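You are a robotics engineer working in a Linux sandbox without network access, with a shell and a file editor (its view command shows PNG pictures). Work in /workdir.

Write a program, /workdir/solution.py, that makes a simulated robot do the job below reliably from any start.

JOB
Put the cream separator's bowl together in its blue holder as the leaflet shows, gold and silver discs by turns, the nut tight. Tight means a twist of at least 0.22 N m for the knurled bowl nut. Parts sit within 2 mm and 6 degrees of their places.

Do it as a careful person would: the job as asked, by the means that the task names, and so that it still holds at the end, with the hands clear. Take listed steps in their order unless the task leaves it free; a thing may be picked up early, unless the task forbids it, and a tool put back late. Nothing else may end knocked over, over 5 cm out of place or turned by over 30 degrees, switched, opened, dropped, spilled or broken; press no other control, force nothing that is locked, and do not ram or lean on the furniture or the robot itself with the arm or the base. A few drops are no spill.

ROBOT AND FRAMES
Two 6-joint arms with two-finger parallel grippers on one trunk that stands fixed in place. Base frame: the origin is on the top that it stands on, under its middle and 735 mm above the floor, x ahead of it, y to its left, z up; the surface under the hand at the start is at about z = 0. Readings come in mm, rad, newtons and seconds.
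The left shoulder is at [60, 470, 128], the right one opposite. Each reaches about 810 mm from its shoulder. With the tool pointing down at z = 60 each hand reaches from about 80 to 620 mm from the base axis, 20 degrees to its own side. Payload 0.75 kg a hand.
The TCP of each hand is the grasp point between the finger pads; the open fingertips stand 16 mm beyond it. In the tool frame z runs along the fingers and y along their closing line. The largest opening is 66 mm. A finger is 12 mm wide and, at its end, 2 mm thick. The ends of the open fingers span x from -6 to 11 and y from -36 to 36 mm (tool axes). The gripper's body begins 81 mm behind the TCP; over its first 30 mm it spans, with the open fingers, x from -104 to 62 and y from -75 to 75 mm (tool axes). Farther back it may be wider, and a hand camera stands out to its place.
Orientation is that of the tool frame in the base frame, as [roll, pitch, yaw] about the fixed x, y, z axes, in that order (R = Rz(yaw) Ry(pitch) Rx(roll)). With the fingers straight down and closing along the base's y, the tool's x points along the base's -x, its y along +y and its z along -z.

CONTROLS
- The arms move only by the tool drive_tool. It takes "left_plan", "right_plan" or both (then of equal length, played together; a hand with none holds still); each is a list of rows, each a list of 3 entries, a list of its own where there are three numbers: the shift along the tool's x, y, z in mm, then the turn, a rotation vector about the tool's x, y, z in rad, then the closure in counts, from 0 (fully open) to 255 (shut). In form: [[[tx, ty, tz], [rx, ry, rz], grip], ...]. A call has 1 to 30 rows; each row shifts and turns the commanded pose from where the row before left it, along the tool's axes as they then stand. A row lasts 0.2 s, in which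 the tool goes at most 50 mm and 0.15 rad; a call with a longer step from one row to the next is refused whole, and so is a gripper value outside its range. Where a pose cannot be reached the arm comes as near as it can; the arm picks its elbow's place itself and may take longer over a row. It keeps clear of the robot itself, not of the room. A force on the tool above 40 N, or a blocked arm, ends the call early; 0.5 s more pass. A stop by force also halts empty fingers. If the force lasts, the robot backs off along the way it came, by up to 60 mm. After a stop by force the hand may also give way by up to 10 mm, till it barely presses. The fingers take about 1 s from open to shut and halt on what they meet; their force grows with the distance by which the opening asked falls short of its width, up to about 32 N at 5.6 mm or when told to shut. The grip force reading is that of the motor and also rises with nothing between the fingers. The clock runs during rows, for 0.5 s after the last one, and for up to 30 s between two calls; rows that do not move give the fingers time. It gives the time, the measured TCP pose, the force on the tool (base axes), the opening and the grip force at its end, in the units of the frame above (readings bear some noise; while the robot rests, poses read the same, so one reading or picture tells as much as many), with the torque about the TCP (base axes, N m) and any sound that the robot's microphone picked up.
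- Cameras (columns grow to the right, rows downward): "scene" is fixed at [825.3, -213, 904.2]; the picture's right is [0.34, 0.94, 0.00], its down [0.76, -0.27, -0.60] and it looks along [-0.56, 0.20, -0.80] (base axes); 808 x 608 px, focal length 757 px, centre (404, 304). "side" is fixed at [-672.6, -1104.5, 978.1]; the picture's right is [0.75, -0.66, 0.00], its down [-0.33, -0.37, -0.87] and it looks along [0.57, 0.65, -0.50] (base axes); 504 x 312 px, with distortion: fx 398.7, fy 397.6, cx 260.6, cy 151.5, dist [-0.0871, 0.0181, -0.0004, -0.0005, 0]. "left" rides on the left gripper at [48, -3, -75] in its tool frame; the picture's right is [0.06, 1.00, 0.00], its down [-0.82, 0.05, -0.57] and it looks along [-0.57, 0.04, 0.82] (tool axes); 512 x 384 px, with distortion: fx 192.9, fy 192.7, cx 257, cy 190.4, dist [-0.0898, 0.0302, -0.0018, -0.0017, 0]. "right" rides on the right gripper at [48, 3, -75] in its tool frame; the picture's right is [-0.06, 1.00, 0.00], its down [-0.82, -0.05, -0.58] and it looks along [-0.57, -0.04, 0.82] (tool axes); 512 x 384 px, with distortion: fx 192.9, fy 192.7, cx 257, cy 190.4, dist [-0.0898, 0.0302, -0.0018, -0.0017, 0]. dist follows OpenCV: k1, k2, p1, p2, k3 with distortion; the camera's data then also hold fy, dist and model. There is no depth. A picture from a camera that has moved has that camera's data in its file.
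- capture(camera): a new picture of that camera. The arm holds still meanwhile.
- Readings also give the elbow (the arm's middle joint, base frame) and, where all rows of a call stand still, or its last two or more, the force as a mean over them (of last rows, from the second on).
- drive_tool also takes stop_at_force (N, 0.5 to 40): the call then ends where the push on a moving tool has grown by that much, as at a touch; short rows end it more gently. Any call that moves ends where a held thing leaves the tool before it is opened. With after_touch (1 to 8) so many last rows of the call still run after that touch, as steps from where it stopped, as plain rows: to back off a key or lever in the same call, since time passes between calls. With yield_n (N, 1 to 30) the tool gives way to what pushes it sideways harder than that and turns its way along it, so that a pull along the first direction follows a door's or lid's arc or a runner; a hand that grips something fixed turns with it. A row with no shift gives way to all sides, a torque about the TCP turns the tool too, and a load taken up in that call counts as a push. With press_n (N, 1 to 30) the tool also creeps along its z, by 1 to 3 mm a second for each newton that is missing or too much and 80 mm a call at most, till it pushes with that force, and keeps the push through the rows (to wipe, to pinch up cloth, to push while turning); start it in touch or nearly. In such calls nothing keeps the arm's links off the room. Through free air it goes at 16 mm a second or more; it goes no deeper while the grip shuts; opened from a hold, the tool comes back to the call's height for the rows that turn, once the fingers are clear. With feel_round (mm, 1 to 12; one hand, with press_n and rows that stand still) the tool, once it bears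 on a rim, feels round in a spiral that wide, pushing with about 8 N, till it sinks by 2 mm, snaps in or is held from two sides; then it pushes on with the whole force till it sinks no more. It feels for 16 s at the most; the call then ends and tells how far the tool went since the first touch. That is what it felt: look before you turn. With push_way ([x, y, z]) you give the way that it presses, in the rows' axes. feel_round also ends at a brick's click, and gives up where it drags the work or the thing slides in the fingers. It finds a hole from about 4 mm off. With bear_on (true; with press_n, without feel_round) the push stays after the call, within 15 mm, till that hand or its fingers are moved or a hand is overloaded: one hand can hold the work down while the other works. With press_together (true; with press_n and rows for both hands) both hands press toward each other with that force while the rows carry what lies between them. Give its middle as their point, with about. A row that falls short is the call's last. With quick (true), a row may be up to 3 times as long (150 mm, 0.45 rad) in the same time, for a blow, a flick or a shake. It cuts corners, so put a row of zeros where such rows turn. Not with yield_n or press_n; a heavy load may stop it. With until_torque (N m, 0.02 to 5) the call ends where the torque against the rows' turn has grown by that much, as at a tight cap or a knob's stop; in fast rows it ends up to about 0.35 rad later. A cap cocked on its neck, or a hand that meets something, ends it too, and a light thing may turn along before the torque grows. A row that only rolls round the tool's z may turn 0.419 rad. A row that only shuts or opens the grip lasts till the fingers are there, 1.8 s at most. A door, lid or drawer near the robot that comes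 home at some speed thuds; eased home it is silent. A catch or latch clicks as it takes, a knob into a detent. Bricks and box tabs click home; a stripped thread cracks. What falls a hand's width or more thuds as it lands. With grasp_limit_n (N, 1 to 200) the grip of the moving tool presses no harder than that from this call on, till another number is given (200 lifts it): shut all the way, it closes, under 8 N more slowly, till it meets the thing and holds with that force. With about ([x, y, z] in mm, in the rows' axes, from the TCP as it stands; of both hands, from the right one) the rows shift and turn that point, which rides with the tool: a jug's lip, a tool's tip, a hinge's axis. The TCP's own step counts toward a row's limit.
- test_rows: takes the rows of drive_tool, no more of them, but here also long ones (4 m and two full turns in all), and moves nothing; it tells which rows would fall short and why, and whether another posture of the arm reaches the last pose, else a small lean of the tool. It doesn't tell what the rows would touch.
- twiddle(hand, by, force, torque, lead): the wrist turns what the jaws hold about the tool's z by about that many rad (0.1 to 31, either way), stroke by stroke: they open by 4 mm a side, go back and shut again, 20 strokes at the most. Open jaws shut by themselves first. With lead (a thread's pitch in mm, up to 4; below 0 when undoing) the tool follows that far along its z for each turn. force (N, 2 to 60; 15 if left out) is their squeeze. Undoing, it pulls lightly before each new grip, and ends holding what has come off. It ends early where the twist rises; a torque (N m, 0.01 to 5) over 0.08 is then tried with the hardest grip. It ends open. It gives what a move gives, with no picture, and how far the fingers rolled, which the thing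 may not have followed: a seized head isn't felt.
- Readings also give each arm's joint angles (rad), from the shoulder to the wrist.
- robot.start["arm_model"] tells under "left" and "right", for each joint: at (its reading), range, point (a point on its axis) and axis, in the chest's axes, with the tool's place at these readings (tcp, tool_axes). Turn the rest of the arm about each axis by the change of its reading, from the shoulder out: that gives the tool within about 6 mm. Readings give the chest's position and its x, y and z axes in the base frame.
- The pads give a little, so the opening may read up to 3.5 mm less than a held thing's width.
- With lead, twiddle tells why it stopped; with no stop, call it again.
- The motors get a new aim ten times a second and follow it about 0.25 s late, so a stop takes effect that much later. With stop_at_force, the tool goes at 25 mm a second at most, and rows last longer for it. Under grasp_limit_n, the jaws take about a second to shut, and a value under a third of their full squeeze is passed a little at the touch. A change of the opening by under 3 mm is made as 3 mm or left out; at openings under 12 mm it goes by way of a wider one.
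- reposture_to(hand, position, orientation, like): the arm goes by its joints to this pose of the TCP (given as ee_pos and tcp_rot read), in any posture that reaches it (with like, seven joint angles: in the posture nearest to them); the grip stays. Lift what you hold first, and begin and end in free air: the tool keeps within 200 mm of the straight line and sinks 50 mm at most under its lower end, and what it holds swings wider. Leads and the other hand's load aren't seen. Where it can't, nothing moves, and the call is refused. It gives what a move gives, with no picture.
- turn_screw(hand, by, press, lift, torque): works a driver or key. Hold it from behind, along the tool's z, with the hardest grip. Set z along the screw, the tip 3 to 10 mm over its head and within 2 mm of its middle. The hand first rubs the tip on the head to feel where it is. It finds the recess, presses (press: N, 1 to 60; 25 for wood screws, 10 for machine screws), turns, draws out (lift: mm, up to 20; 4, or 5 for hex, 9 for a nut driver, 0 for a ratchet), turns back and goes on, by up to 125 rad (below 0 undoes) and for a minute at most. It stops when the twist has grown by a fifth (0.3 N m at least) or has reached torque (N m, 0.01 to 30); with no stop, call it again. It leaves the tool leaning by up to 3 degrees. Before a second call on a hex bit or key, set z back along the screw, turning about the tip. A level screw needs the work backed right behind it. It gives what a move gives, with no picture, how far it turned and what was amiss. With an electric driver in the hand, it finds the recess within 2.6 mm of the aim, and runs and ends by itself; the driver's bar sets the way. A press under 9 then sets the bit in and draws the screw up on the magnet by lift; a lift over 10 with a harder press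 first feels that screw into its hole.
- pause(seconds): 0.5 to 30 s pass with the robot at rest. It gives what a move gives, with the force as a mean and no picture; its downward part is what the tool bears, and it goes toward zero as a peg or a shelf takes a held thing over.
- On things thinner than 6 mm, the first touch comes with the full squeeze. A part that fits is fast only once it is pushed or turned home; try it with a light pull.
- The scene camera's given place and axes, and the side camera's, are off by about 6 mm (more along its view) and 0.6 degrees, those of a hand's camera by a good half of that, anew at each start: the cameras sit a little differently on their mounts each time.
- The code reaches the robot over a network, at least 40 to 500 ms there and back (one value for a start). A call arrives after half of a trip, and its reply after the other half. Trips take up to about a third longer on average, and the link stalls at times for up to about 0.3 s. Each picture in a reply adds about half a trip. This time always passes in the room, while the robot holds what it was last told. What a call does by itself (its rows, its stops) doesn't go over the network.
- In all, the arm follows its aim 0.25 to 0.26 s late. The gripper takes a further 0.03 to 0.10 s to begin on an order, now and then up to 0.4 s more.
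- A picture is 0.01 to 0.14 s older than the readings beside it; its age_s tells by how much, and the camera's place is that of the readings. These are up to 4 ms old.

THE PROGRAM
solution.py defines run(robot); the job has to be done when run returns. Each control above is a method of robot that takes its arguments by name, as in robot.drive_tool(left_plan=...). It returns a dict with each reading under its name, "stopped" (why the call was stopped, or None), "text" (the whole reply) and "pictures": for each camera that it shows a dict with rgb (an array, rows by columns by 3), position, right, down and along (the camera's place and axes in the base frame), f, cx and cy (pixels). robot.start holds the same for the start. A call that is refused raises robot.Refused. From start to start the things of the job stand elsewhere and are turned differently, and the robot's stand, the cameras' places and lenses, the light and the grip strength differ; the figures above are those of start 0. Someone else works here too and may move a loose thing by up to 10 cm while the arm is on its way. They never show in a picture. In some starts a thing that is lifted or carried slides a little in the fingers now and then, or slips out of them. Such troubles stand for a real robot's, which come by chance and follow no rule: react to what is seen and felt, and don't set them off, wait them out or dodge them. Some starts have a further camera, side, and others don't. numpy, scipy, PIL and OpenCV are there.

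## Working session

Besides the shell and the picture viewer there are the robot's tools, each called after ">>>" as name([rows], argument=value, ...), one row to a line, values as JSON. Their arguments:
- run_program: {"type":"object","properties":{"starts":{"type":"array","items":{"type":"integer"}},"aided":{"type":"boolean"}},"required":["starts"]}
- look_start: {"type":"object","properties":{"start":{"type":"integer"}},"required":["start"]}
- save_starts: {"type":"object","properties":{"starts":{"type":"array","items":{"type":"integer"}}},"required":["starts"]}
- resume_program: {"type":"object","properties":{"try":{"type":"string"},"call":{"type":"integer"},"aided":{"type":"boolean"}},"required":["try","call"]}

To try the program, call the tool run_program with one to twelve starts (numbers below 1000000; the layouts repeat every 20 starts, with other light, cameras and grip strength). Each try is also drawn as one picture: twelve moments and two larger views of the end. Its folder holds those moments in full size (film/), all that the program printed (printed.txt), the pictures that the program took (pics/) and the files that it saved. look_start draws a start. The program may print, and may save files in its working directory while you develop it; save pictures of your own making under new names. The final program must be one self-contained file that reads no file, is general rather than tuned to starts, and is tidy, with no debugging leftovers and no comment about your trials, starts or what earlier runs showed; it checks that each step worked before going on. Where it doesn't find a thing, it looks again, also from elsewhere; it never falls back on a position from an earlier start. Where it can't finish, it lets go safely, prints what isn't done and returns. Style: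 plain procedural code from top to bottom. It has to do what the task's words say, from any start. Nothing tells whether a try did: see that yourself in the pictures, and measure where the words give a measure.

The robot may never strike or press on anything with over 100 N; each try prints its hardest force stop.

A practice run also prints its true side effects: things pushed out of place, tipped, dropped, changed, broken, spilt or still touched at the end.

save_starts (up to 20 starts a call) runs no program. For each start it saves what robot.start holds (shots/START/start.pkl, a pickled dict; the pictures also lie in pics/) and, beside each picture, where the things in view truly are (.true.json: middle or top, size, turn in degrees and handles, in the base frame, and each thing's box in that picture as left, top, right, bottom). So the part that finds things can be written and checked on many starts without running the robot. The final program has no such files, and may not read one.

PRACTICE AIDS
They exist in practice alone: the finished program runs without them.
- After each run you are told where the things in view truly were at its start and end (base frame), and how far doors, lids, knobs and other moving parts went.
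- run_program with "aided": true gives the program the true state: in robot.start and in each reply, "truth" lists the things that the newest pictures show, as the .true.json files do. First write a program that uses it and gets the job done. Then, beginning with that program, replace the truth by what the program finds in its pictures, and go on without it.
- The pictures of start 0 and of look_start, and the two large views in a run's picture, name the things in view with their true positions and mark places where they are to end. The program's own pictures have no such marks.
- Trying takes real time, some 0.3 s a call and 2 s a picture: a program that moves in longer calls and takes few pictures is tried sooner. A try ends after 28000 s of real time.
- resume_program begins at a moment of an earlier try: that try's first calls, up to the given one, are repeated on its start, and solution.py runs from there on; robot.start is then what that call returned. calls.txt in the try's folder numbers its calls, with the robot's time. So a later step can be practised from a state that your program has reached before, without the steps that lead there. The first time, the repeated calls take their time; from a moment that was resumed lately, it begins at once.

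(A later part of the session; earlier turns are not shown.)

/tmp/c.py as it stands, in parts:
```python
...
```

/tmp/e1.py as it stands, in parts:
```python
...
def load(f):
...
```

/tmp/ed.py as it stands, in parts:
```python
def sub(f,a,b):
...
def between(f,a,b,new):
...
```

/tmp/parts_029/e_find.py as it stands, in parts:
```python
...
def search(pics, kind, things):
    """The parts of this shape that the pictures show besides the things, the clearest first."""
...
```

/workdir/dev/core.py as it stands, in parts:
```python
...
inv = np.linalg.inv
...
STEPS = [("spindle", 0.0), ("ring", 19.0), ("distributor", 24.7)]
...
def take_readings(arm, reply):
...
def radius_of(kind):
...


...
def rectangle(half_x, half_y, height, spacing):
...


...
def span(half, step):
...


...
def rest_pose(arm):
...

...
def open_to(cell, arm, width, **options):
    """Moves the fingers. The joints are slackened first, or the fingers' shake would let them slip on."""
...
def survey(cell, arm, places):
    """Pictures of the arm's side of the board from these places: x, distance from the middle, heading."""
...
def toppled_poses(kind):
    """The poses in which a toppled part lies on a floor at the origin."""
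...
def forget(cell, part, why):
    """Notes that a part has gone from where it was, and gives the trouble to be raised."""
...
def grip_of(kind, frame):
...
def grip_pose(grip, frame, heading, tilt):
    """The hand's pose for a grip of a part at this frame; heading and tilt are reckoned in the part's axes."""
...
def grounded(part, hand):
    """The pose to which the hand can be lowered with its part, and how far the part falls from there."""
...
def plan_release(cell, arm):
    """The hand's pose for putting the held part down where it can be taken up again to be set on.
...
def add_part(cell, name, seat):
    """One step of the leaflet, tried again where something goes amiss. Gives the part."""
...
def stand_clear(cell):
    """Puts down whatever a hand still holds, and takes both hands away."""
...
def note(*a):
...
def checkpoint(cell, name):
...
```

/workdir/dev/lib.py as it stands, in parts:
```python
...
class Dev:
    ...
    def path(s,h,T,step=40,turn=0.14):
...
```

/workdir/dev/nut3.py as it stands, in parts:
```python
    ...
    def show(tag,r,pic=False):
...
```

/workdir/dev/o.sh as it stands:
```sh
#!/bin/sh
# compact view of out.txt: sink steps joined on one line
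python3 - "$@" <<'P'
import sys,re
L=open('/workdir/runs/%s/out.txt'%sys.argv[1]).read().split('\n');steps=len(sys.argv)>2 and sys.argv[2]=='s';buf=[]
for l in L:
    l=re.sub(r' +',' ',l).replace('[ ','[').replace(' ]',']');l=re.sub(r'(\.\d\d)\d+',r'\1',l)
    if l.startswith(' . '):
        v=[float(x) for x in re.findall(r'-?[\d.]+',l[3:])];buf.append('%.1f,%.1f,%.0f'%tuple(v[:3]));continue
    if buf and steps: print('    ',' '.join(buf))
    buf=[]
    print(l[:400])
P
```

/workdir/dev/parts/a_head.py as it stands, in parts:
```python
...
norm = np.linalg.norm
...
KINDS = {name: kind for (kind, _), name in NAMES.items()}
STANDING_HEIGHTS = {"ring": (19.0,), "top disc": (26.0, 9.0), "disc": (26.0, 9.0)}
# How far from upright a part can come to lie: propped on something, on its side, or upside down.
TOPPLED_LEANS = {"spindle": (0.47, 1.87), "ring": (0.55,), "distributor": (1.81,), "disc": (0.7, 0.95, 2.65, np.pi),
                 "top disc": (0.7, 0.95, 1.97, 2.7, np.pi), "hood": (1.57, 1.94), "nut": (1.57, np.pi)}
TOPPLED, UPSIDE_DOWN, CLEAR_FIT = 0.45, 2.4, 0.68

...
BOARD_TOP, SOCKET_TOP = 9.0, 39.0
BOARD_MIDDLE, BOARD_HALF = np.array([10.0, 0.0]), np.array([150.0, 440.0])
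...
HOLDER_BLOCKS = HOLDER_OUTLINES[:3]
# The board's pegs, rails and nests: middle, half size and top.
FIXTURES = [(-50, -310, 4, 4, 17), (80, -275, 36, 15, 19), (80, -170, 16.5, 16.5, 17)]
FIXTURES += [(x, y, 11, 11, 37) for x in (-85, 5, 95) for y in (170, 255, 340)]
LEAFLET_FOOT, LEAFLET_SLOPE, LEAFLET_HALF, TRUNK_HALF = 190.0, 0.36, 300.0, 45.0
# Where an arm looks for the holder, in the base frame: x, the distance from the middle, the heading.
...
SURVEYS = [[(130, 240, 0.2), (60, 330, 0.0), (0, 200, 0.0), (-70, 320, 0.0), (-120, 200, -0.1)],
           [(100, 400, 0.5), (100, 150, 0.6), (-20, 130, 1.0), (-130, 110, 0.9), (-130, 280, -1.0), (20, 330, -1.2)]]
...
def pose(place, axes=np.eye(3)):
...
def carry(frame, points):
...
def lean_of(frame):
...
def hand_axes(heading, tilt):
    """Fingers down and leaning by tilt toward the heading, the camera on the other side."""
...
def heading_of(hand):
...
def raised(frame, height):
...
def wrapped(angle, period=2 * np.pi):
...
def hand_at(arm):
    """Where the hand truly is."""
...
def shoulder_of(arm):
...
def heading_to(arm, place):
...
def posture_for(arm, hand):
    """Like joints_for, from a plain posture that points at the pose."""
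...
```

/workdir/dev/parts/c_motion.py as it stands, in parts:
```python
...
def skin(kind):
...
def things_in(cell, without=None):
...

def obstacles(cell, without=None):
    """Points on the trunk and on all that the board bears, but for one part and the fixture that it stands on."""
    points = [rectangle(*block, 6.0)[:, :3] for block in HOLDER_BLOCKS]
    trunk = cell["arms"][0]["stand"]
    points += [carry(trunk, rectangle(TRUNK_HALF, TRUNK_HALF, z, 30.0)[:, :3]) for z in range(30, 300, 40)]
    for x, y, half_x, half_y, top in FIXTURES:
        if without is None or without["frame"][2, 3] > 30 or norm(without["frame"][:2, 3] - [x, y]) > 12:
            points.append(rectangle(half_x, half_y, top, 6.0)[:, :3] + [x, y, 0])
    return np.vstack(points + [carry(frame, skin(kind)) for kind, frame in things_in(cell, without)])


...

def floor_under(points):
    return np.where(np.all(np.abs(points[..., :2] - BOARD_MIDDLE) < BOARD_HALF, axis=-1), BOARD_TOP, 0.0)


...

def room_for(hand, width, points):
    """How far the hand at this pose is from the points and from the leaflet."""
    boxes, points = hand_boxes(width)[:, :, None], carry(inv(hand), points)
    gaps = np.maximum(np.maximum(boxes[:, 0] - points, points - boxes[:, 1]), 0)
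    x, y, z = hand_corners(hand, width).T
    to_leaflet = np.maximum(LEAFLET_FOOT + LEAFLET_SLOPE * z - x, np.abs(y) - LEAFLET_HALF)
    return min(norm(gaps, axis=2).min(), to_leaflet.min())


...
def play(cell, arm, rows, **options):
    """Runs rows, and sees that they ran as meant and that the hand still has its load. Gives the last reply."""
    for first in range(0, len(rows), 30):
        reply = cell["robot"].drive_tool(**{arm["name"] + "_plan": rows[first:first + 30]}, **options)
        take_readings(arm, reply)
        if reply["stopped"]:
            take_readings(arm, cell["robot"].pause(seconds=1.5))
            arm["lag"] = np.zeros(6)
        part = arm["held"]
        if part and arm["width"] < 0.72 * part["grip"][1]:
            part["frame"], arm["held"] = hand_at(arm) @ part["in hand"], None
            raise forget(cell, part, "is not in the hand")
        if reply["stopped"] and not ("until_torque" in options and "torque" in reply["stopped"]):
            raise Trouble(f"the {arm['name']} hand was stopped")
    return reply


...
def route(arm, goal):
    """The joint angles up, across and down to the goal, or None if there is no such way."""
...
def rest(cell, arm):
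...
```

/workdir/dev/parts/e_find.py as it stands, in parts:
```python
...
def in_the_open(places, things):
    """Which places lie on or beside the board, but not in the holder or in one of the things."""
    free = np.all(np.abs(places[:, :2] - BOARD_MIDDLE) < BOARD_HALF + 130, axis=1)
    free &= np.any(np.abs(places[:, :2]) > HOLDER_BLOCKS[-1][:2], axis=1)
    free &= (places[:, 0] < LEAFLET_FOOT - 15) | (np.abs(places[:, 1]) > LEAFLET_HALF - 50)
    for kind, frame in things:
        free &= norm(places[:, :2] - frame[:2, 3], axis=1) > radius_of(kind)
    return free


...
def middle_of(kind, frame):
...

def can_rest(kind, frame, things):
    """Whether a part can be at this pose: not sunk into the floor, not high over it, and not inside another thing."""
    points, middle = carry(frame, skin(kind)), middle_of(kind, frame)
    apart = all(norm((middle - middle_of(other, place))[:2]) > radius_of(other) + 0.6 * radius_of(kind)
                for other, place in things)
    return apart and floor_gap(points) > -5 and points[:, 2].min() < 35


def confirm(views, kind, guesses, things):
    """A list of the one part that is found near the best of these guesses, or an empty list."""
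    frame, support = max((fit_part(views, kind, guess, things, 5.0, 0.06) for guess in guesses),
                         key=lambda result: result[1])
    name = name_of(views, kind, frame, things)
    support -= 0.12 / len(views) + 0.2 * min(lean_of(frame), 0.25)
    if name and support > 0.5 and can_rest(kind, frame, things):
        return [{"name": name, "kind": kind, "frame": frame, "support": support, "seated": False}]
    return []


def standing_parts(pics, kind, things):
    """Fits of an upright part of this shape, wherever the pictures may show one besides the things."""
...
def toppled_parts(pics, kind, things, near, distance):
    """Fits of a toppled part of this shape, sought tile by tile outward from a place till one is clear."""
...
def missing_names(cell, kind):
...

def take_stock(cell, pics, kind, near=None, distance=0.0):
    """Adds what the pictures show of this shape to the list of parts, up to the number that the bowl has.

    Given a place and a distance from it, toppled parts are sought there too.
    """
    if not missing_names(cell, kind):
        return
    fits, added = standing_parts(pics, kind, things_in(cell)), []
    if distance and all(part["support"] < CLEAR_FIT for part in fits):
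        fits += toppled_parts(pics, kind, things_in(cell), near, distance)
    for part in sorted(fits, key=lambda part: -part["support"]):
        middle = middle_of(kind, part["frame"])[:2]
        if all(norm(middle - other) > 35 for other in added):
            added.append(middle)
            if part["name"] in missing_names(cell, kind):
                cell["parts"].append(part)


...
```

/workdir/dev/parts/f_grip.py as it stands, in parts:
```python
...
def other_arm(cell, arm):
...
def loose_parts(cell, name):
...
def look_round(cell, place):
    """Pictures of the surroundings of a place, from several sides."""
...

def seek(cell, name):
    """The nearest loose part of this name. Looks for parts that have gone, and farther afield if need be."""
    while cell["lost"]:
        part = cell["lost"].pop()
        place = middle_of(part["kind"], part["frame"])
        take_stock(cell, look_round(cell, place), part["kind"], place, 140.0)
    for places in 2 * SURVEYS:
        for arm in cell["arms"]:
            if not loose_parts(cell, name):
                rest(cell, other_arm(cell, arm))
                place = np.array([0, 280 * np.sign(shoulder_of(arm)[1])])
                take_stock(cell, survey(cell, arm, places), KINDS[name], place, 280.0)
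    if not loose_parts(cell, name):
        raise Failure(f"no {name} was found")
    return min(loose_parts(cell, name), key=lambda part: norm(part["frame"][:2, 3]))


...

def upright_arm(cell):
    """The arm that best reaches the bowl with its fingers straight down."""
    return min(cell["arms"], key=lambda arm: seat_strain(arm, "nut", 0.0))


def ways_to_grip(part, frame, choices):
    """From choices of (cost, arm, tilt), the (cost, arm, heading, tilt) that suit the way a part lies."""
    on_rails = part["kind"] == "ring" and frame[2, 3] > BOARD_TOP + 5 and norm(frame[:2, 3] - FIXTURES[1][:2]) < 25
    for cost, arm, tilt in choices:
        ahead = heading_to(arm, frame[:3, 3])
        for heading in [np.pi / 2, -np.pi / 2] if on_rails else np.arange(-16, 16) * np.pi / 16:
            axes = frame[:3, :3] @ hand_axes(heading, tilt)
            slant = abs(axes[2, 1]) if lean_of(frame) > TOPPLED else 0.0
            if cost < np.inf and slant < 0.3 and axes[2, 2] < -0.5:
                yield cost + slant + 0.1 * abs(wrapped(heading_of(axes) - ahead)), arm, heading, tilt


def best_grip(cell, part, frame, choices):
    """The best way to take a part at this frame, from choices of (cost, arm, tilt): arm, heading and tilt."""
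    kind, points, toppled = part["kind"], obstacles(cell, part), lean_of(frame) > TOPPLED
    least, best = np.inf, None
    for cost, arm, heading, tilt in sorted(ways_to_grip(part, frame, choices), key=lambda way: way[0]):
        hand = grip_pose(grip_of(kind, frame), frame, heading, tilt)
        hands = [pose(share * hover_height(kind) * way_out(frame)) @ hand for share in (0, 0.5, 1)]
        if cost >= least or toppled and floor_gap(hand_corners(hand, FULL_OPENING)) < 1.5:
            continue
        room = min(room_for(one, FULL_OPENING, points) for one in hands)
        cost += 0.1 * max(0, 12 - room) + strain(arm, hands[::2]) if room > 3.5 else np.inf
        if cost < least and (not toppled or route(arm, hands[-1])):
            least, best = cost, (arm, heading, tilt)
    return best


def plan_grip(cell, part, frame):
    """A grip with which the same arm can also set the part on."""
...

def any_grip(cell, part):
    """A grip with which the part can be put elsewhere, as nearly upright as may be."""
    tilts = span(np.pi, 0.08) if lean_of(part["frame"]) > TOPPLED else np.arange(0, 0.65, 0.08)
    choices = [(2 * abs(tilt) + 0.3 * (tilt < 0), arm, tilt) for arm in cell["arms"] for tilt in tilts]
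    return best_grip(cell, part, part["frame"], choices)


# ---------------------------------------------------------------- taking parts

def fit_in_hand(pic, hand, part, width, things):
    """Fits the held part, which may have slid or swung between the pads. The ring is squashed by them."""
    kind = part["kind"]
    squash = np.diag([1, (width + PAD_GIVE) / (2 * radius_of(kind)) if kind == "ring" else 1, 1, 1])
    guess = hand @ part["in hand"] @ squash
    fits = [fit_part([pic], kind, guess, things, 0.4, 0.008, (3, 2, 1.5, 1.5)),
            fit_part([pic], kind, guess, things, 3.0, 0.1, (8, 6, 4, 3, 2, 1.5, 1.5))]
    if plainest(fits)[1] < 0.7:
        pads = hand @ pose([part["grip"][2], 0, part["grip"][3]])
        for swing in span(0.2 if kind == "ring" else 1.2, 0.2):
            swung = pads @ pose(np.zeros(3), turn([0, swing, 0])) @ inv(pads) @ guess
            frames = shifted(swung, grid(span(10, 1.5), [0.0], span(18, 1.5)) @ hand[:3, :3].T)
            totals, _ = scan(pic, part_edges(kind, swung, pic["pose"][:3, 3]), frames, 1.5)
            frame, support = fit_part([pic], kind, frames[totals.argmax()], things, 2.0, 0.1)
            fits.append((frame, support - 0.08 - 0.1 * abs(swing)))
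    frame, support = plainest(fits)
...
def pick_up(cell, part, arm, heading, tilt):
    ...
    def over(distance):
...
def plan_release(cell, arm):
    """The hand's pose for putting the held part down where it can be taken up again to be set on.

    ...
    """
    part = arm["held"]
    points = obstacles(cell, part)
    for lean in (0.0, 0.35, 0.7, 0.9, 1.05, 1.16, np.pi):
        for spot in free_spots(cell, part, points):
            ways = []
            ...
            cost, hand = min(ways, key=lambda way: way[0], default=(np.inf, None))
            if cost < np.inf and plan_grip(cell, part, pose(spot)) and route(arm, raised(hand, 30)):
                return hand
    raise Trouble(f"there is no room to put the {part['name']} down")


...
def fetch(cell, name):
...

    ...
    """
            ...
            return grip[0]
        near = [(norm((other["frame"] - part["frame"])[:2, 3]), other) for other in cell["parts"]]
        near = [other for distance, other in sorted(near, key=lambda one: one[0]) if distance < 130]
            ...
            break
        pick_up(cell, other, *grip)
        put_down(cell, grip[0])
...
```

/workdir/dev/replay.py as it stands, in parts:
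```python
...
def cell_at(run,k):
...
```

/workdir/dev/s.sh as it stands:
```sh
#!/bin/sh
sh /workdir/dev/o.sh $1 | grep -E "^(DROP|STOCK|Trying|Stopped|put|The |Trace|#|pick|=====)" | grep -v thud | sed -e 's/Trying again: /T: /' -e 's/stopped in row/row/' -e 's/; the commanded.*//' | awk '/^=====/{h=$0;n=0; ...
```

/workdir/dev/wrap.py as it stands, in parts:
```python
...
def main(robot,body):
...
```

```bash
cd /tmp; cat > f1.py <<'E'
from ed import *
sub('a_head.py','LEAFLET_HALF, TRUNK_HALF = 190.0, 0.36, 300.0, 45.0','LEAFLET_HALF, TRUNK_HALF = 190.0, 0.36, 240.0, 45.0')
sub('a_head.py','STANDING_HEIGHTS = {"ring": (19.0,),','STANDING_HEIGHTS = {"ring": (19.0, 9.0),')
sub('a_head.py','"nut": (1.57, np.pi)}\nTOPPLED, UPSIDE_DOWN, CLEAR_FIT = 0.45, 2.4, 0.68',
 '"nut": (0.55, 1.57, np.pi)}\nTOPPLED, UPSIDE_DOWN, CLEAR_FIT = 0.45, 2.4, 0.68\n# The leans at which a part is let go, and the tilts of a grip by which one that is upside down can be turned over.\nRELEASE_LEANS, TURNING_TILTS = (0.0, 0.35, 0.7, 0.9, 1.05, 1.16), (2.16, 2.24)')
# floor
between('c_motion.py','def floor_under(points):','def room_for',
'''def floor_under(points, margin=0.0):
    """The height of the table, the board or the holder under each point; each is taken smaller by the margin."""
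    heights = BOARD_TOP * np.all(np.abs(points[:, :2] - BOARD_MIDDLE) < BOARD_HALF - margin, axis=1)
    for half_x, half_y, top in HOLDER_BLOCKS:
        heights[np.all(np.abs(points[:, :2]) + margin < [half_x, half_y], axis=1)] = top
    return heights


def floor_gap(points, margin=0.0):
    return (points[:, 2] - floor_under(points, margin)).min()


''')
sub('c_motion.py','''def obstacles(cell, without=None):''','''def is_over(fixture, place, margin=0.0):
    return np.all(np.abs(place[:2] - fixture[:2]) < np.maximum(fixture[2:4], 10) + margin)


def obstacles(cell, without=None):''')
sub('c_motion.py','''    for x, y, half_x, half_y, top in FIXTURES:
        if without is None or without["frame"][2, 3] > 30 or norm(without["frame"][:2, 3] - [x, y]) > 12:
            points.append(rectangle(half_x, half_y, top, 6.0)[:, :3] + [x, y, 0])
''','''    for fixture in FIXTURES:
        if without is None or without["frame"][2, 3] > 30 or not is_over(fixture, without["frame"][:3, 3]):
            points.append(rectangle(*fixture[2:], 6.0)[:, :3] + [*fixture[:2], 0])
''')
sub('c_motion.py','''        reply = cell["robot"].drive_tool(**{arm["name"] + "_plan": rows[first:first + 30]}, **options)
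''','''        before = hand_at(arm)
        reply = cell["robot"].drive_tool(**{arm["name"] + "_plan": rows[first:first + 30]}, **options)
''')
sub('c_motion.py','''            part["frame"], arm["held"] = hand_at(arm) @ part["in hand"], None
''','''            part["frame"], arm["held"] = (hand_at(arm) if reply["stopped"] else before) @ part["in hand"], None
''')
# finding
between('e_find.py','def can_rest','def confirm','''def can_rest(kind, frame, things):
    """Whether a part can be at this pose: on the floor or on a fixture, and not inside another thing."""
    points, middle = carry(frame, skin(kind)), middle_of(kind, frame)
    apart = all(norm((middle - middle_of(other, place))[:2]) > radius_of(other) + 0.6 * radius_of(kind)
                for other, place in things)
    on_fixture = any(is_over(fixture, middle, 10.0) and points[:, 2].min() < fixture[4] + 5 for fixture in FIXTURES)
    return apart and floor_gap(points, 3.0) > -5 and (floor_gap(points, -3.0) < 6 or on_fixture)


''')
sub('e_find.py','(places[:, 0] < LEAFLET_FOOT - 15) | (np.abs(places[:, 1]) > LEAFLET_HALF - 50)','(places[:, 0] < LEAFLET_FOOT - 10) | (np.abs(places[:, 1]) > LEAFLET_HALF - 20)')
between('e_find.py','def take_stock','def upright','''def best_first(fits):
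    """The fits from the best down, but for those that show the same thing as a better one."""
    kept = []
    for part in sorted(fits, key=lambda part: -part["support"]):
        middle = middle_of(part["kind"], part["frame"])
        if all(norm((middle - middle_of(other["kind"], other["frame"]))[:2]) > 35 for other in kept):
            kept.append(part)
    return kept


def strayed_parts(pics, kind, things, near, distance):
    """Fits of a part that may stand anywhere or lie toppled within this distance of a place, the best first."""
    fits = best_first(standing_parts(pics, kind, things))
    if fits and fits[0]["support"] > CLEAR_FIT:
        near, distance = fits[0]["frame"][:3, 3], 0.0
    return best_first(fits + toppled_parts(pics, kind, things, near, distance))


def take_stock(cell, pics, kind):
    """Adds the standing parts of this shape that the pictures show, up to the number that the bowl has."""
    if missing_names(cell, kind):
        for part in best_first(standing_parts(pics, kind, things_in(cell))):
            if part["name"] in missing_names(cell, kind):
                cell["parts"].append(part)


''')
between('f_grip.py','def seek(cell, name):','    if not loose_parts(cell, name):\n        raise','''def search(cell, pics, kind, near, distance):
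    """Adds the strayed parts that the pictures show. A doubtful one is first looked at from close by."""
    for part in strayed_parts(pics, kind, things_in(cell), near, distance)[:3]:
        if part["name"] not in missing_names(cell, kind):
            continue
        if part["support"] < CLEAR_FIT:
            middle = middle_of(kind, part["frame"])
            if any(norm(middle - place) < 12 for place in cell["empty"]):
                continue
            closer = strayed_parts(look_round(cell, middle), kind, things_in(cell), middle, 0.0)
            note("closer", part["name"], middle, part["support"], [(p["name"], middle_of(kind, p["frame"]).round(), p["support"]) for p in closer[:2]])
            if not closer or closer[0]["support"] < FAIR_FIT or closer[0]["name"] not in missing_names(cell, kind):
                cell["empty"].append(middle)
                continue
            part = closer[0]
        cell["parts"].append(part)


def seek(cell, name):
    """The nearest loose part of this name. Looks for parts that have gone, and farther afield if need be."""
    cell["empty"] = []
    while cell["lost"]:
        part = cell["lost"].pop()
        place = middle_of(part["kind"], part["frame"])
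        search(cell, look_round(cell, place), part["kind"], place, 140.0)
    for places in 2 * SURVEYS:
        for arm in cell["arms"]:
            if not loose_parts(cell, name):
                rest(cell, other_arm(cell, arm))
                place = np.array([0, 280 * np.sign(shoulder_of(arm)[1])])
                search(cell, survey(cell, arm, places), KINDS[name], place, 280.0)
''')
sub('a_head.py','TOPPLED, UPSIDE_DOWN, CLEAR_FIT = 0.45, 2.4, 0.68','TOPPLED, UPSIDE_DOWN, FAIR_FIT, CLEAR_FIT = 0.45, 2.4, 0.6, 0.68')
between('f_grip.py','def ways_to_grip','def best_grip','''def ways_to_grip(part, frame, choices):
    """From choices of (cost, arm, tilt), the (cost, arm, heading, tilt) that suit the way a part lies."""
    on_rails = part["kind"] == "ring" and is_over(RAILS, frame[:3, 3])
    for cost, arm, tilt in choices:
        ahead = heading_to(arm, frame[:3, 3])
        for heading in np.arange(-16, 16) * np.pi / 16:
            axes = frame[:3, :3] @ hand_axes(heading, tilt)
            slant = abs(axes[2, 1]) if lean_of(frame) > TOPPLED else 0.0
            along_rails = abs(wrapped(heading_of(axes) - np.pi / 2, np.pi)) < 0.1
            if cost < np.inf and slant < 0.3 and axes[2, 2] < -0.5 and (along_rails or not on_rails):
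                yield cost + slant + 0.1 * abs(wrapped(heading_of(axes) - ahead)), arm, heading, tilt


''')
sub('a_head.py','FIXTURES = [(-50, -310, 4, 4, 17), (80, -275, 36, 15, 19), (80, -170, 16.5, 16.5, 17)]','RAILS = (80, -275, 36, 15, 19)\nFIXTURES = [RAILS, (-50, -310, 4, 4, 17), (80, -170, 16.5, 16.5, 17)]')
between('f_grip.py','def any_grip','# ---------------------------------------------------------------- taking','''def any_grip(cell, part):
    """A grip with which the part can be put elsewhere, as nearly upright as may be."""
    tilts = span(np.pi, 0.08) if lean_of(part["frame"]) > TOPPLED else np.arange(0, 0.65, 0.08)
    choices = [(2 * abs(tilt) + 0.3 * (tilt < 0), arm, tilt) for arm in cell["arms"] for tilt in tilts]
    return best_grip(cell, part, part["frame"], choices)


def turning_grip(cell, part, frame):
    """A grip from the side, with which a part that is upside down can be turned over."""
    return best_grip(cell, part, frame, [(0.0, arm, sign * tilt) for arm in cell["arms"] for tilt in TURNING_TILTS
                                         for sign in (-1, 1)])


def part_in_the_way(cell, part):
    """A loose neighbour that keeps the hands from a part, or None."""
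    others = sorted((other for other in cell["parts"] if other is not part),
                    key=lambda other: np.inf if other["seated"] else norm((other["frame"] - part["frame"])[:2, 3]))
    for count, other in enumerate(others[:4], 1):
        if not other["seated"] and any_grip(dict(cell, parts=others[count:]), part):
            return other
    return None


''')
sub('f_grip.py','for lean in (0.0, 0.35, 0.7, 0.9, 1.05, 1.16, np.pi):','for lean in RELEASE_LEANS + (np.pi,):')
sub('f_grip.py','''            if cost < np.inf and plan_grip(cell, part, pose(spot)) and route(arm, raised(hand, 30)):
                return hand
''','''            if cost < np.inf and route(arm, raised(hand, 30)):
                if plan_grip(cell, part, pose(spot)) if lean < np.pi else turning_grip(cell, part, hand @ part["in hand"]):
                    return hand
''')
between('f_grip.py','        near = [(norm((other["frame"] - part["frame"])','        pick_up(cell, other, *grip)','''        other = part if any_grip(cell, part) else part_in_the_way(cell, part)
        grip = other and any_grip(cell, other)
        if not grip:
            break
''')
E
python3 f1.py && sh /workdir/dev/build.sh && cat > e3.py <<'E'
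from e1 import *
for f in sys.argv[1:]:
    run,k=f.split('.');pics,kind,things,near,T=load('/workdir/runs/%s/stock%s.pkl'%(run if '_' in run else '030_start'+run,k));t=time.time()
    fits=strayed_parts(pics,kind,things,near,140. if len(near)==3 else 280.);out=[]
    for p in fits[:3]:
        m=middle_of(kind,p['frame']);l=np.degrees(lean_of(p['frame']));hit=[t for t in T if norm((m-t['centre'])[:2])<12]
        tag='X' if not hit else 'OK' if abs(hit[0]['tilt']-l)<12 and abs(hit[0]['centre'][2]-m[2])<6 else 'x%d'%hit[0]['tilt']
        out.append('%s(%d,%d,%d)%d° %.2f'%(tag,*m,l,p['support']))
    print(f,kind[:4],len(pics),near[:2].round(),' | '.join(out), '' if any(o.startswith('OK') for o in out) else ('T',[(t['centre'].round().astype(int).tolist(),t['tilt']) for t in T][:2]),'%.0fs'%(time.time()-t),flush=True)
E
export OMP_NUM_THREADS=1 OPENBLAS_NUM_THREADS=1; ls /workdir/runs/030_start118/stock* | wc -l; (timeout 560 python3 e3.py 118.{1..12} > o1 & timeout 560 python3 e3.py 118.{13..24} 114.12 114.13 > o2; wait); cat o1 o2
```

```text
26
118.1 ring 4 [-0.  0.]  ('T', [([78, -346, 12], 180)]) 12s
118.2 disc 4 [ 0. -2.] x180(53,312,23)9° 0.62 ('T', [([55, 314, 15], 180)]) 26s
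118.3 disc 4 [-85. 170.] OK(-84,169,31)0° 0.79  5s
118.4 disc 4 [ 54. 313.] OK(55,313,14)170° 0.75  5s
118.5 disc 4 [-40. 121.] OK(-40,122,15)177° 0.78  5s
118.6 disc 4 [-41. 123.] OK(-40,122,15)178° 0.78  5s
118.7 disc 4 [-41. 123.] OK(-40,122,14)178° 0.75  5s
118.8 disc 4 [ 95. 101.] OK(95,101,14)178° 0.80  5s
118.9 disc 4 [ 49. 123.] OK(49,122,15)178° 0.77  5s
118.10 disc 4 [ 51. 124.] OK(50,124,15)179° 0.82  5s
118.11 disc 4 [ 50. 123.] OK(50,122,15)179° 0.82  5s
118.12 disc 4 [ 51. 123.] OK(50,123,15)178° 0.79  4s
118.13 disc 4 [ 80. 102.] OK(79,104,14)178° 0.81  5s
118.14 disc 4 [ 80. 102.] X(215,248,19)52° 0.65 ('T', []) 22s
118.15 disc 4 [ 80. 101.] OK(79,102,14)178° 0.81  5s
118.16 disc 4 [ 80. 102.] OK(79,102,14)178° 0.80  5s
118.17 disc 4 [ 81. 101.] OK(80,103,14)178° 0.81  5s
118.18 disc 4 [ 49. 122.] OK(49,122,15)179° 0.78  5s
118.19 disc 4 [ 50. 122.] OK(50,122,14)178° 0.78  5s
118.20 disc 4 [ 80. 103.] OK(78,104,14)177° 0.80  5s
118.21 disc 4 [ 79. 104.] OK(78,104,14)178° 0.79  5s
118.22 disc 4 [ 81. 104.] OK(81,104,14)178° 0.80  5s
118.23 disc 4 [ 79. 103.] OK(78,103,14)178° 0.80  5s
118.24 disc 4 [ 79. 102.] OK(79,102,14)178° 0.82  5s
114.12 nut 4 [ 3. -1.] OK(-148,-29,14)35° 0.75  6s
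114.13 nut 5 [  0. 280.] X(-165,470,12)89° 0.53 | X(-182,438,18)90° 0.52 | X(164,12,23)103° 0.51 ('T', [([-149, -29, 13], 31)]) 25s
```

```bash
cd /tmp; cat /workdir/dev/replay.py | head -50; sed -n '/^=====/p' /workdir/runs/030_start118/out.txt | tail -4; cat > a.py <<'E'
from c import *
import time
core.note=print
def go(run,k,cases,seed=1):
  cell=cell_at(run,k)
  for a in cell['arms']: a['q']=posture_for(a,rest_pose(a))
  print(run,[shoulder_of(a).round() for a in cell['arms']])
  rng=np.random.default_rng(seed)
  for name,lean,xy in cases:
    c=dict(cell,parts=[p for p in cell['parts'] if norm(p['frame'][:2,3]-xy)>45 and (p['name']!=name or 'gold' in name)]);kind=KINDS[name]
    F=[f for f in toppled_poses(kind) if abs(lean_of(f)-lean)<.06];f=pose(np.r_[xy,9])@F[rng.integers(len(F))]
    part={'name':name,'kind':kind,'frame':f,'seated':False};c['parts'].append(part)
    for rnd in range(3):
        t=time.time();g=plan_grip(c,part,part['frame']);direct=bool(g);g=g or any_grip(c,part)
        if not g: o=part_in_the_way(c,part);print(name,lean,'NO GRIP',o and (o['name'],o['frame'][:3,3].round()));break
        arm,h,tilt=g;hand=grip_pose(grip_of(kind,part['frame']),part['frame'],h,tilt)
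        print(name,round(lean_of(part['frame']),2),'direct' if direct else '',arm['name'],'tau %.2f'%tilt,'hand tilt %.2f'%np.arccos(-hand[2,2]),'%.1fs'%(time.time()-t))
        if direct: break
        q=arm['q'];arm['q']=posture_for(arm,raised(hand,25));arm['held']=part;part['in hand']=inv(hand)@part['frame'];t=time.time()
        try: H=plan_release(c,arm)
        except Trouble as e: print(e);H=None
        arm['held']=None;arm['q']=q
        if H is None: break
        fr=H@part['in hand'];print('    release',fr[:3,3].round(),'lean %.2f'%lean_of(fr),'hand tilt %.2f'%np.arccos(-H[2,2]),'fall %.0f'%grounded(part,H)[1],'%.1fs'%(time.time()-t),flush=True)
        if lean_of(fr)<1.2: break
        part['frame']=fr
if __name__=='__main__':
  go('030_start118',4,[('gold disc',np.pi,(55,314)),('gold disc',np.pi,(-40,122)),('gold disc',np.pi,(79,102))])
  go('029_start158',5,[('gold disc',np.pi,(-40,110)),('gold disc',np.pi,(50,295)),('hood',1.57,(-90,-140)),('nut',np.pi,(-90,-280)),('top disc',np.pi,(50,287))])
E
timeout 550 python3 a.py
```

```text
"""A robot that replays a logged try (valid while the calls are the same)."""
import sys,pickle,glob; sys.path.insert(0,'/workdir/dev')
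import numpy as np
from PIL import Image
class End(BaseException): pass
class Replay:
    class Refused(Exception): pass
    def __init__(s,run,at=0,until=10**9):
        s.L=pickle.load(open(f'/workdir/runs/{run}/log.pkl','rb'));s.i=at;s.until=until;d=f'/workdir/runs/{run}/pics/'
        files=sorted((f for f in glob.glob(d+'*.png') if '/000_' not in f),key=lambda f:int(f.split('/')[-1].split('_')[0]))
        caps=[i for i,l in enumerate(s.L) if l[0]=='capture'];s.files=dict(zip(caps,files[len(files)-len(caps):]))
        s.start=s.L[0][2];s.log=s.L[:at+1]
        for c,p in (s.start.get('pictures') or {}).items():
            try: p['rgb']=np.array(Image.open(d+f'000_{c}.png').convert('RGB'))
            except FileNotFoundError: pass
    def reply(s,i):
        r=dict(s.L[i][2])
        if i in s.files: r['pictures']={c:dict(p,rgb=np.array(Image.open(s.files[i]).convert('RGB'))) for c,p in r['pictures'].items()}
        return r
    def __getattr__(s,name):
        def call(**kw):
            s.i+=1
            if s.i>=len(s.L) or s.i>s.until or s.L[s.i][0]!=name: raise End(s.i,name)
            s.log.append(s.L[s.i]);return s.reply(s.i)
        return call
def cell_at(run,k):
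    cell,n=pickle.load(open(f'/workdir/runs/{run}/cell{k}.pkl','rb'));cell['robot']=Replay(run,n);return cell
===== 4 silver disc # 288
===== 5 gold disc # 410
===== 6 silver disc # 516
===== 7 gold disc # 585
030_start118 [array([-280.,  551.,  130.]), array([-272., -386.,  128.])]
gold disc 3.14  left tau -2.72 hand tilt 0.42 12.5s
    release [-100.   83.   21.] lean 3.14 hand tilt 0.42 fall 0 3.9s
gold disc 3.14  right tau -2.16 hand tilt 0.98 5.9s
    release [   8. -222.   51.] lean 1.16 hand tilt 1.00 fall 19 5.8s
gold disc 3.14  right tau -2.88 hand tilt 0.26 8.7s
    release [-100.   83.   21.] lean 3.14 hand tilt 0.26 fall 0 2.9s
gold disc 3.14  left tau -2.64 hand tilt 0.50 5.2s
    release [-100.   83.   21.] lean 3.14 hand tilt 0.50 fall 0 3.0s
gold disc 3.14  right tau -2.16 hand tilt 0.98 5.6s
    release [   8. -222.   51.] lean 1.16 hand tilt 1.00 fall 19 5.8s
gold disc 3.14  left tau -2.48 hand tilt 0.66 3.9s
    release [-100.   83.   21.] lean 3.14 hand tilt 0.66 fall 0 3.6s
gold disc 3.14  right tau -2.16 hand tilt 0.98 6.1s
    release [   8. -222.   51.] lean 1.16 hand tilt 1.00 fall 19 6.4s
029_start158 [array([-279.,  554.,  131.]), array([-273., -387.,  129.])]
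gold disc 3.14  left tau -2.72 hand tilt 0.42 4.3s
    release [-100.   84.   21.] lean 3.14 hand tilt 0.42 fall 0 3.1s
gold disc 3.14  right tau -2.16 hand tilt 0.98 0.5s
    release [   8. -221.   51.] lean 1.16 hand tilt 1.00 fall 19 6.3s
gold disc 3.14  left tau -2.88 hand tilt 0.26 11.0s
    release [-100.   84.   21.] lean 3.14 hand tilt 0.26 fall 0 3.0s
gold disc 3.14  right tau -2.16 hand tilt 0.98 0.5s
    release [   8. -221.   51.] lean 1.16 hand tilt 1.00 fall 19 5.8s
hood 1.57 direct right tau 0.64 hand tilt 0.93 0.1s
nut 3.14  right tau -2.16 hand tilt 0.98 0.5s
    release [-88. -89.  49.] lean 1.16 hand tilt 1.00 fall 26 6.7s
top disc 3.14  left tau -2.32 hand tilt 0.82 6.0s
    release [-100.   84.   35.] lean 3.14 hand tilt 0.82 fall 0 3.6s
top disc 3.14  right tau -2.16 hand tilt 0.98 0.6s
    release [  27. -206.   51.] lean 1.16 hand tilt 1.00 fall 19 6.4s
```

```bash
cd /workdir; cat dev/res.py; sh dev/s.sh 030_start118 150 | head -24; grep -n "thud\|STOPPED" runs/030_start118/out.txt | head
```

```text
"""python3 dev/res.py RUN K : writes solution.py that resumes RUN before step K; prints the call number"""
import sys,pickle
run,k=sys.argv[1],int(sys.argv[2])
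sys.path.insert(0,'/workdir/dev')
cell,n=pickle.load(open(f'/workdir/runs/{run}/cell{k}.pkl','rb'))
n+=cell.get('n0',0)
open('/workdir/solution.py','w').write(f'''import sys; sys.path.insert(0,'/workdir/dev')
import wrap,pickle
from core import *
def body(robot):
    cell,n=pickle.load(open('/workdir/runs/{run}/cell{k}.pkl','rb'));cell['robot']=robot;cell['k']={k}-1;cell['n0']={n}
    for j,p in enumerate([p for p in cell['parts'] if p['seated']]):
        if p['kind']!='nut': p['frame']=raised(cell['axis'],min([s for m,s in STEPS if m==p['name']],key=lambda s:abs(s+28-p['frame'][2,3])))
    part=[p for p in cell['parts'] if p['name']=='nut'];part=part and part[0];seat=STEPS[-1][1]
    try:
        for name,seat in STEPS[{k}:{sys.argv[3] if len(sys.argv)>3 else 99}]:
            checkpoint(cell,name);part=add_part(cell,name,seat)
        if {len(sys.argv)<=3}: checkpoint(cell,'tighten');print('TIGHT',tighten(cell,part,seat))
    except Trouble as t: print('Stopped',t)
    stand_clear(cell)
def run(robot): wrap.main(robot,body)
''')
print(run,n)
===== 1 ring # 93
pick ring right 1.57 0.0 [80.2 -275.01 18.7] 0.0
DROP ring [104. -273. 118.] -> [(['sealing', 'ring'], [78, -346, 12], 180), (['bowl', 'nut'], [-34, -275, 18], 0)]
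T: the ring is not on the bowl.
STOCK 1 ring [-0. 0. 57.] [('ring', [74.0, -333.0, 19.0], 2, 0.51)]
pick ring right 1.17 0.0 [78.33 -345.79 9.12] 0.0
===== 4 silver disc # 288
pick silver disc right 1.17 0.4 [5.1 170.3 25.56] 0.0
#325 STOPPED row 4 (right hand): the held thing left the tool
T: the silver disc is not on its seat.
pick silver disc right 2.16 0.0 [2.21 -2.95 100.95] 0.60
pick silver disc right 2.16 0.0 [2.22 -2.95 101.03] 0.60
pick silver disc right 2.16 0.0 [2.21 -2.97 101.01] 0.60
===== 5 gold disc # 410
pick gold disc left -1.37 0.48 [5.55 254.37 25.73] 0.0
DROP gold disc [27. 279. 101.] -> [(['pipped', 'disc'], [55, 314, 15], 180), (['plain', 'disc'], [5, 340, 32], 0)]
T: the gold disc is not on the bowl.
STOCK 2 disc [0. -2. 69.] [('gold disc', [54.0, 313.0, 23.0], 9, 0.62)]
pick gold disc left -0.98 0.48 [95.1 254.93 25.75] 0.0
T: the gold disc did not go on.
===== 6 silver disc # 516
pick silver disc right 1.17 0.24 [-85.12 170.01 25.77] 0.0
T: the silver disc could not be reached.
STOCK 3 disc [-85. 170. 32.] [('silver disc', [-85.0, 170.0, 32.0], 0, 0.79)]
235:#325 STOPPED stopped in row 4 (right hand): the held thing left the tool; the commanded pose is now the measured one
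```

```bash
cd /workdir; cat > dev/res2.py <<'E'
"""python3 dev/res2.py RUN K X Y [END]: resumes RUN just after the injected drop of step K, the part lost near X, Y"""
import sys,pickle
run,k,x,y=sys.argv[1],int(sys.argv[2]),float(sys.argv[3]),float(sys.argv[4]);end=int(sys.argv[5]) if len(sys.argv)>5 else k+1
sys.path.insert(0,'/workdir/dev')
cell,n=pickle.load(open(f'/workdir/runs/{run}/cell{k}.pkl','rb'))
L=pickle.load(open(f'/workdir/runs/{run}/log.pkl','rb'))
n=next(i for i in range(n,len(L)) if L[i][1].get('camera')=='scene')-1
open('/workdir/solution.py','w').write(f'''import sys; sys.path.insert(0,'/workdir/dev')
import wrap,pickle
from core import *
def body(robot):
    cell,n=pickle.load(open('/workdir/runs/{run}/cell{k}.pkl','rb'));cell['robot']=robot;cell['k']={k}-1;cell['n0']={n}
    for arm in cell['arms']:
        take_readings(arm,robot.start);arm['lag']=np.zeros(6)
        if arm['width']<50: arm['grip']=255;open_to(cell,arm,66.)
    part=min(loose_parts(cell,STEPS[{k}][0]),key=lambda p:norm(p['frame'][:2,3]));part['frame']=pose([{x},{y},30.]);forget(cell,part,'')
    for p in loose_parts(cell,part['name']): p['name']='x '+p['name']
    import core
    missing=core.missing_names
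    core.missing_names=lambda cell,kind:[part['name']] if not loose_parts(cell,part['name']) else []
    try:
        for name,seat in STEPS[{k}:{end}]:
            checkpoint(cell,name);add_part(cell,name,seat)
    except Failure as t: print('Stopped',t)
    core.missing_names=missing
    stand_clear(cell)
def run(robot): wrap.main(robot,body)
''')
print(run,n)
E
python3 dev/res2.py 030_start118 5 27 279; sed -n 425,440p runs/030_start118/calls.txt | cut -c1-100
```

```text
030_start118 426
425 854.1 s drive_tool
426 858.1 s drive_tool
427 858.5 s capture
428 863.0 s drive_tool
429 865.9 s drive_tool
430 868.3 s drive_tool
431 868.7 s capture
432 871.1 s drive_tool
433 871.6 s capture
434 874.7 s drive_tool
435 875.1 s capture
436 878.3 s drive_tool
437 878.8 s capture
438 881.9 s drive_tool
439 882.3 s capture
440 890.1 s drive_tool
```

>>> resume_program(try="030_start118", call=426, aided=true)

```text
start 118: the program ran to its end; ended at 2224 s after 605 calls; force stops 0; side effects: none; picture: runs/031_start118/film.png
truly, at the start (base frame, mm): bowl spindle middle [474.0, -259.0, 64.0], turned 98.0 degrees; sealing ring middle [415.0, -360.0, 22.0], turned -90.0 degrees; milk distributor middle [342.0, -487.0, 39.0], turned 135.0 degrees; pipped disc middle [340.0, 170.0, 32.0], turned -90.0 degrees; plain disc middle [250.0, 85.0, 32.0], turned -90.0 degrees; pipped disc middle [250.0, 255.0, 32.0], turned -90.0 degrees; plain disc middle [340.0, 85.0, 32.0], turned -90.0 degrees; pipped disc middle [430.0, 170.0, 32.0], turned -90.0 degrees; plain disc middle [340.0, 255.0, 32.0], turned -90.0 degrees; pipped disc middle [430.0, 85.0, 32.0], turned -90.0 degrees; plain disc middle [250.0, 170.0, 32.0], turned -90.0 degrees; necked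 top disc middle [430.0, 255.0, 39.0], turned -90.0 degrees; bowl hood middle [237.0, -262.0, 46.0], turned 16.0 degrees; knurled bowl nut middle [301.0, -360.0, 18.0], turned 18.0 degrees; separator bowl holder middle [335.0, -85.0, 24.0], turned -90.0 degrees; separator parts board middle [345.0, -85.0, 20.0], turned -90.0 degrees
truly, at the end (base frame, mm): bowl spindle middle [335.0, -86.0, 83.0], turned 90.0 degrees; sealing ring middle [334.0, -86.0, 50.0], turned -53.0 degrees; milk distributor middle [335.0, -86.0, 83.0], turned 136.0 degrees; pipped disc middle [335.0, -85.0, 73.0], turned 103.0 degrees; plain disc middle [250.0, 85.0, 32.0], turned -90.0 degrees; pipped disc middle [250.0, 255.0, 32.0], turned -90.0 degrees; plain disc middle [335.0, -86.0, 69.0], turned 177.0 degrees; pipped disc middle [430.0, 170.0, 32.0], turned -90.0 degrees; plain disc middle [340.0, 255.0, 32.0], turned -90.0 degrees; pipped disc middle [335.0, -86.0, 64.0], turned -166.0 degrees; plain disc middle [250.0, 170.0, 32.0], turned -90.0 degrees; necked top disc middle [441.0, 251.0, 36.0], turned -96.0 degrees; bowl hood middle [237.0, -262.0, 46.0], turned 16.0 degrees; knurled bowl nut middle [301.0, -360.0, 18.0], turned 18.0 degrees; separator bowl holder middle [335.0, -85.0, 24.0], turned -90.0 degrees; separator parts board middle [345.0, -85.0, 20.0], turned -90.0 degrees
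None calls 606 cpu 211
```

```bash
cd /workdir; grep -vE "^   \.|shake|  down|  near|  at" runs/031_start118/out.txt | cut -c1-220 | head -70
```

```text
===== 5 gold disc # 1
pick gold disc left 0.0 -2.72 [ 54.42 314.18  21.73] 3.124
pick gold disc left 0.0 -2.72 [ 54.41 314.29  21.59] 3.121
put [-100.49   84.07   31.35] -1.204 0.412 3.129
hold gold disc 0.73733133 [-0.01  0.14  0.13  0.    0.   -0.  ] 49.2
pick gold disc left -3.142 -2.32 [-100.47   82.26   21.17] 3.127
pick gold disc left -3.142 -2.32 [-100.63   82.13   21.01] 3.123
pick gold disc left -3.142 -2.32 [-100.82   81.99   20.9 ] 3.121
hold gold disc 0.764721 [-1.14 -0.    1.85 -0.   -0.01  0.  ] 49.2
put [ 93.15 111.91  31.69] -1.375 0.81 3.14
hold gold disc 0.7371512 [-0.01  0.08  0.   -0.   -0.    0.  ] 49.2
pick gold disc left 1.571 -2.4 [ 92.52 103.81  20.69] 3.124
pick gold disc left 1.571 -2.4 [ 92.47 103.83  20.64] 3.123
pick gold disc left 1.571 -2.4 [ 92.5  103.69  20.61] 3.12
put [-102.57   89.42   30.68] -1.204 0.742 3.137
pick gold disc left 0.982 -2.56 [-98.93  83.89  20.96] 3.124
put [-99.51  86.99  33.18] -1.704 0.548 3.131
hold gold disc 0.74371827 [ 0.08 -0.07  0.02  0.01 -0.   -0.  ] 49.2
pick gold disc left 1.178 -2.64 [-100.     82.71   20.84] 3.129
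hold gold disc 0.7117419 [-0.72  0.16 -0.34 -0.   -0.01  0.  ] 49.2
put [-102.08   87.4    30.76] -1.204 0.479 3.139
hold gold disc 0.6619642 [-0.06 -0.1   0.19  0.   -0.   -0.  ] 49.2
pick gold disc left -3.142 -2.32 [-100.48   84.19   21.03] 3.126
put [ 93.59 109.75  30.46] -1.375 0.798 3.138
hold gold disc 0.7857771 [-0.62  0.16  1.87 -0.   -0.02  0.  ] 49.2
Trying again: the gold disc is out of reach.
pick gold disc left 1.374 -2.4 [ 94.9  103.96  20.78] 3.129
put [-102.94   89.22   31.11] -1.204 0.713 3.119
pick gold disc right -0.589 2.72 [-102.86   84.38   20.36] 3.031
pick gold disc right -0.589 2.72 [-102.85   84.24   20.63] 3.022
put [-100.78   88.19   29.77] 1.719 0.447 3.137
hold gold disc 0.9166667 [-1.18  0.04 -0.89  0.    0.1   0.  ] 47.8
pick gold disc left 0.982 -2.64 [-98.59  82.88  20.94] 3.128
put [-101.78   86.52   30.9 ] -1.204 0.497 3.134
hold gold disc 0.7452374 [-0.43  0.09  1.35  0.   -0.02 -0.  ] 48.8
pick gold disc left 0.196 2.48 [-99.73  85.55  21.83] 3.006
hold gold disc 0.60859513 [ 0.64 -0.47 -0.01 -0.02  0.06 -0.02] 49.2
put [-47.91 411.08  29.73] 0.916 0.587 3.053
hold gold disc 0.72023493 [-0.02 -0.01 -0.    0.    0.    0.  ] 49.2
pick gold disc left 1.178 -2.08 [-54.17 401.97  21.61] 3.131
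pick gold disc left 1.178 -2.08 [-54.1  401.87  21.44] 3.133
hold gold disc 0.74446833 [ 0.3   0.24  0.08  0.   -0.01 -0.  ] 49.2
put [-40.36 408.72  60.54] 0.416 1.032 1.05
hold gold disc 0.86847997 [-1.32 -0.53  0.71 -0.    0.01  0.  ] 47.6
pick gold disc left -1.178 0.48 [-38.38 410.4    9.63] 0.0
pick gold disc left -1.178 0.48 [-38.48 410.35   9.5 ] 0.0
Trying again: the gold disc could not be reached.
pick gold disc left -1.178 0.48 [-38.43 410.43   9.7 ] 0.0
pick gold disc left -1.178 0.48 [-38.41 410.33   9.5 ] 0.0
Trying again: the gold disc could not be reached.
pick gold disc left -1.178 0.48 [-38.29 410.36   9.62] 0.0
pick gold disc left -1.178 0.48 [-38.36 410.35   9.63] 0.0
pick gold disc left -1.178 0.48 [-38.3  410.35   9.61] 0.0
hold gold disc 0.825 [-3.76  0.51  1.42  0.01  0.   -0.01] 47.6
sits True gold disc [ 0.36 -0.31 -0.24] 0.0 0.96685183
   TRUE #604 bowspi(0,-1) 28-137 t0 searin(-1,-1) 47-52 t180 mildis(0,-1) 53-113 t0 pipdis(0,-1) 58-70 t0 pladis(0,-1) 63-75 t0 pipdis(0,0) 67-79 t0
```

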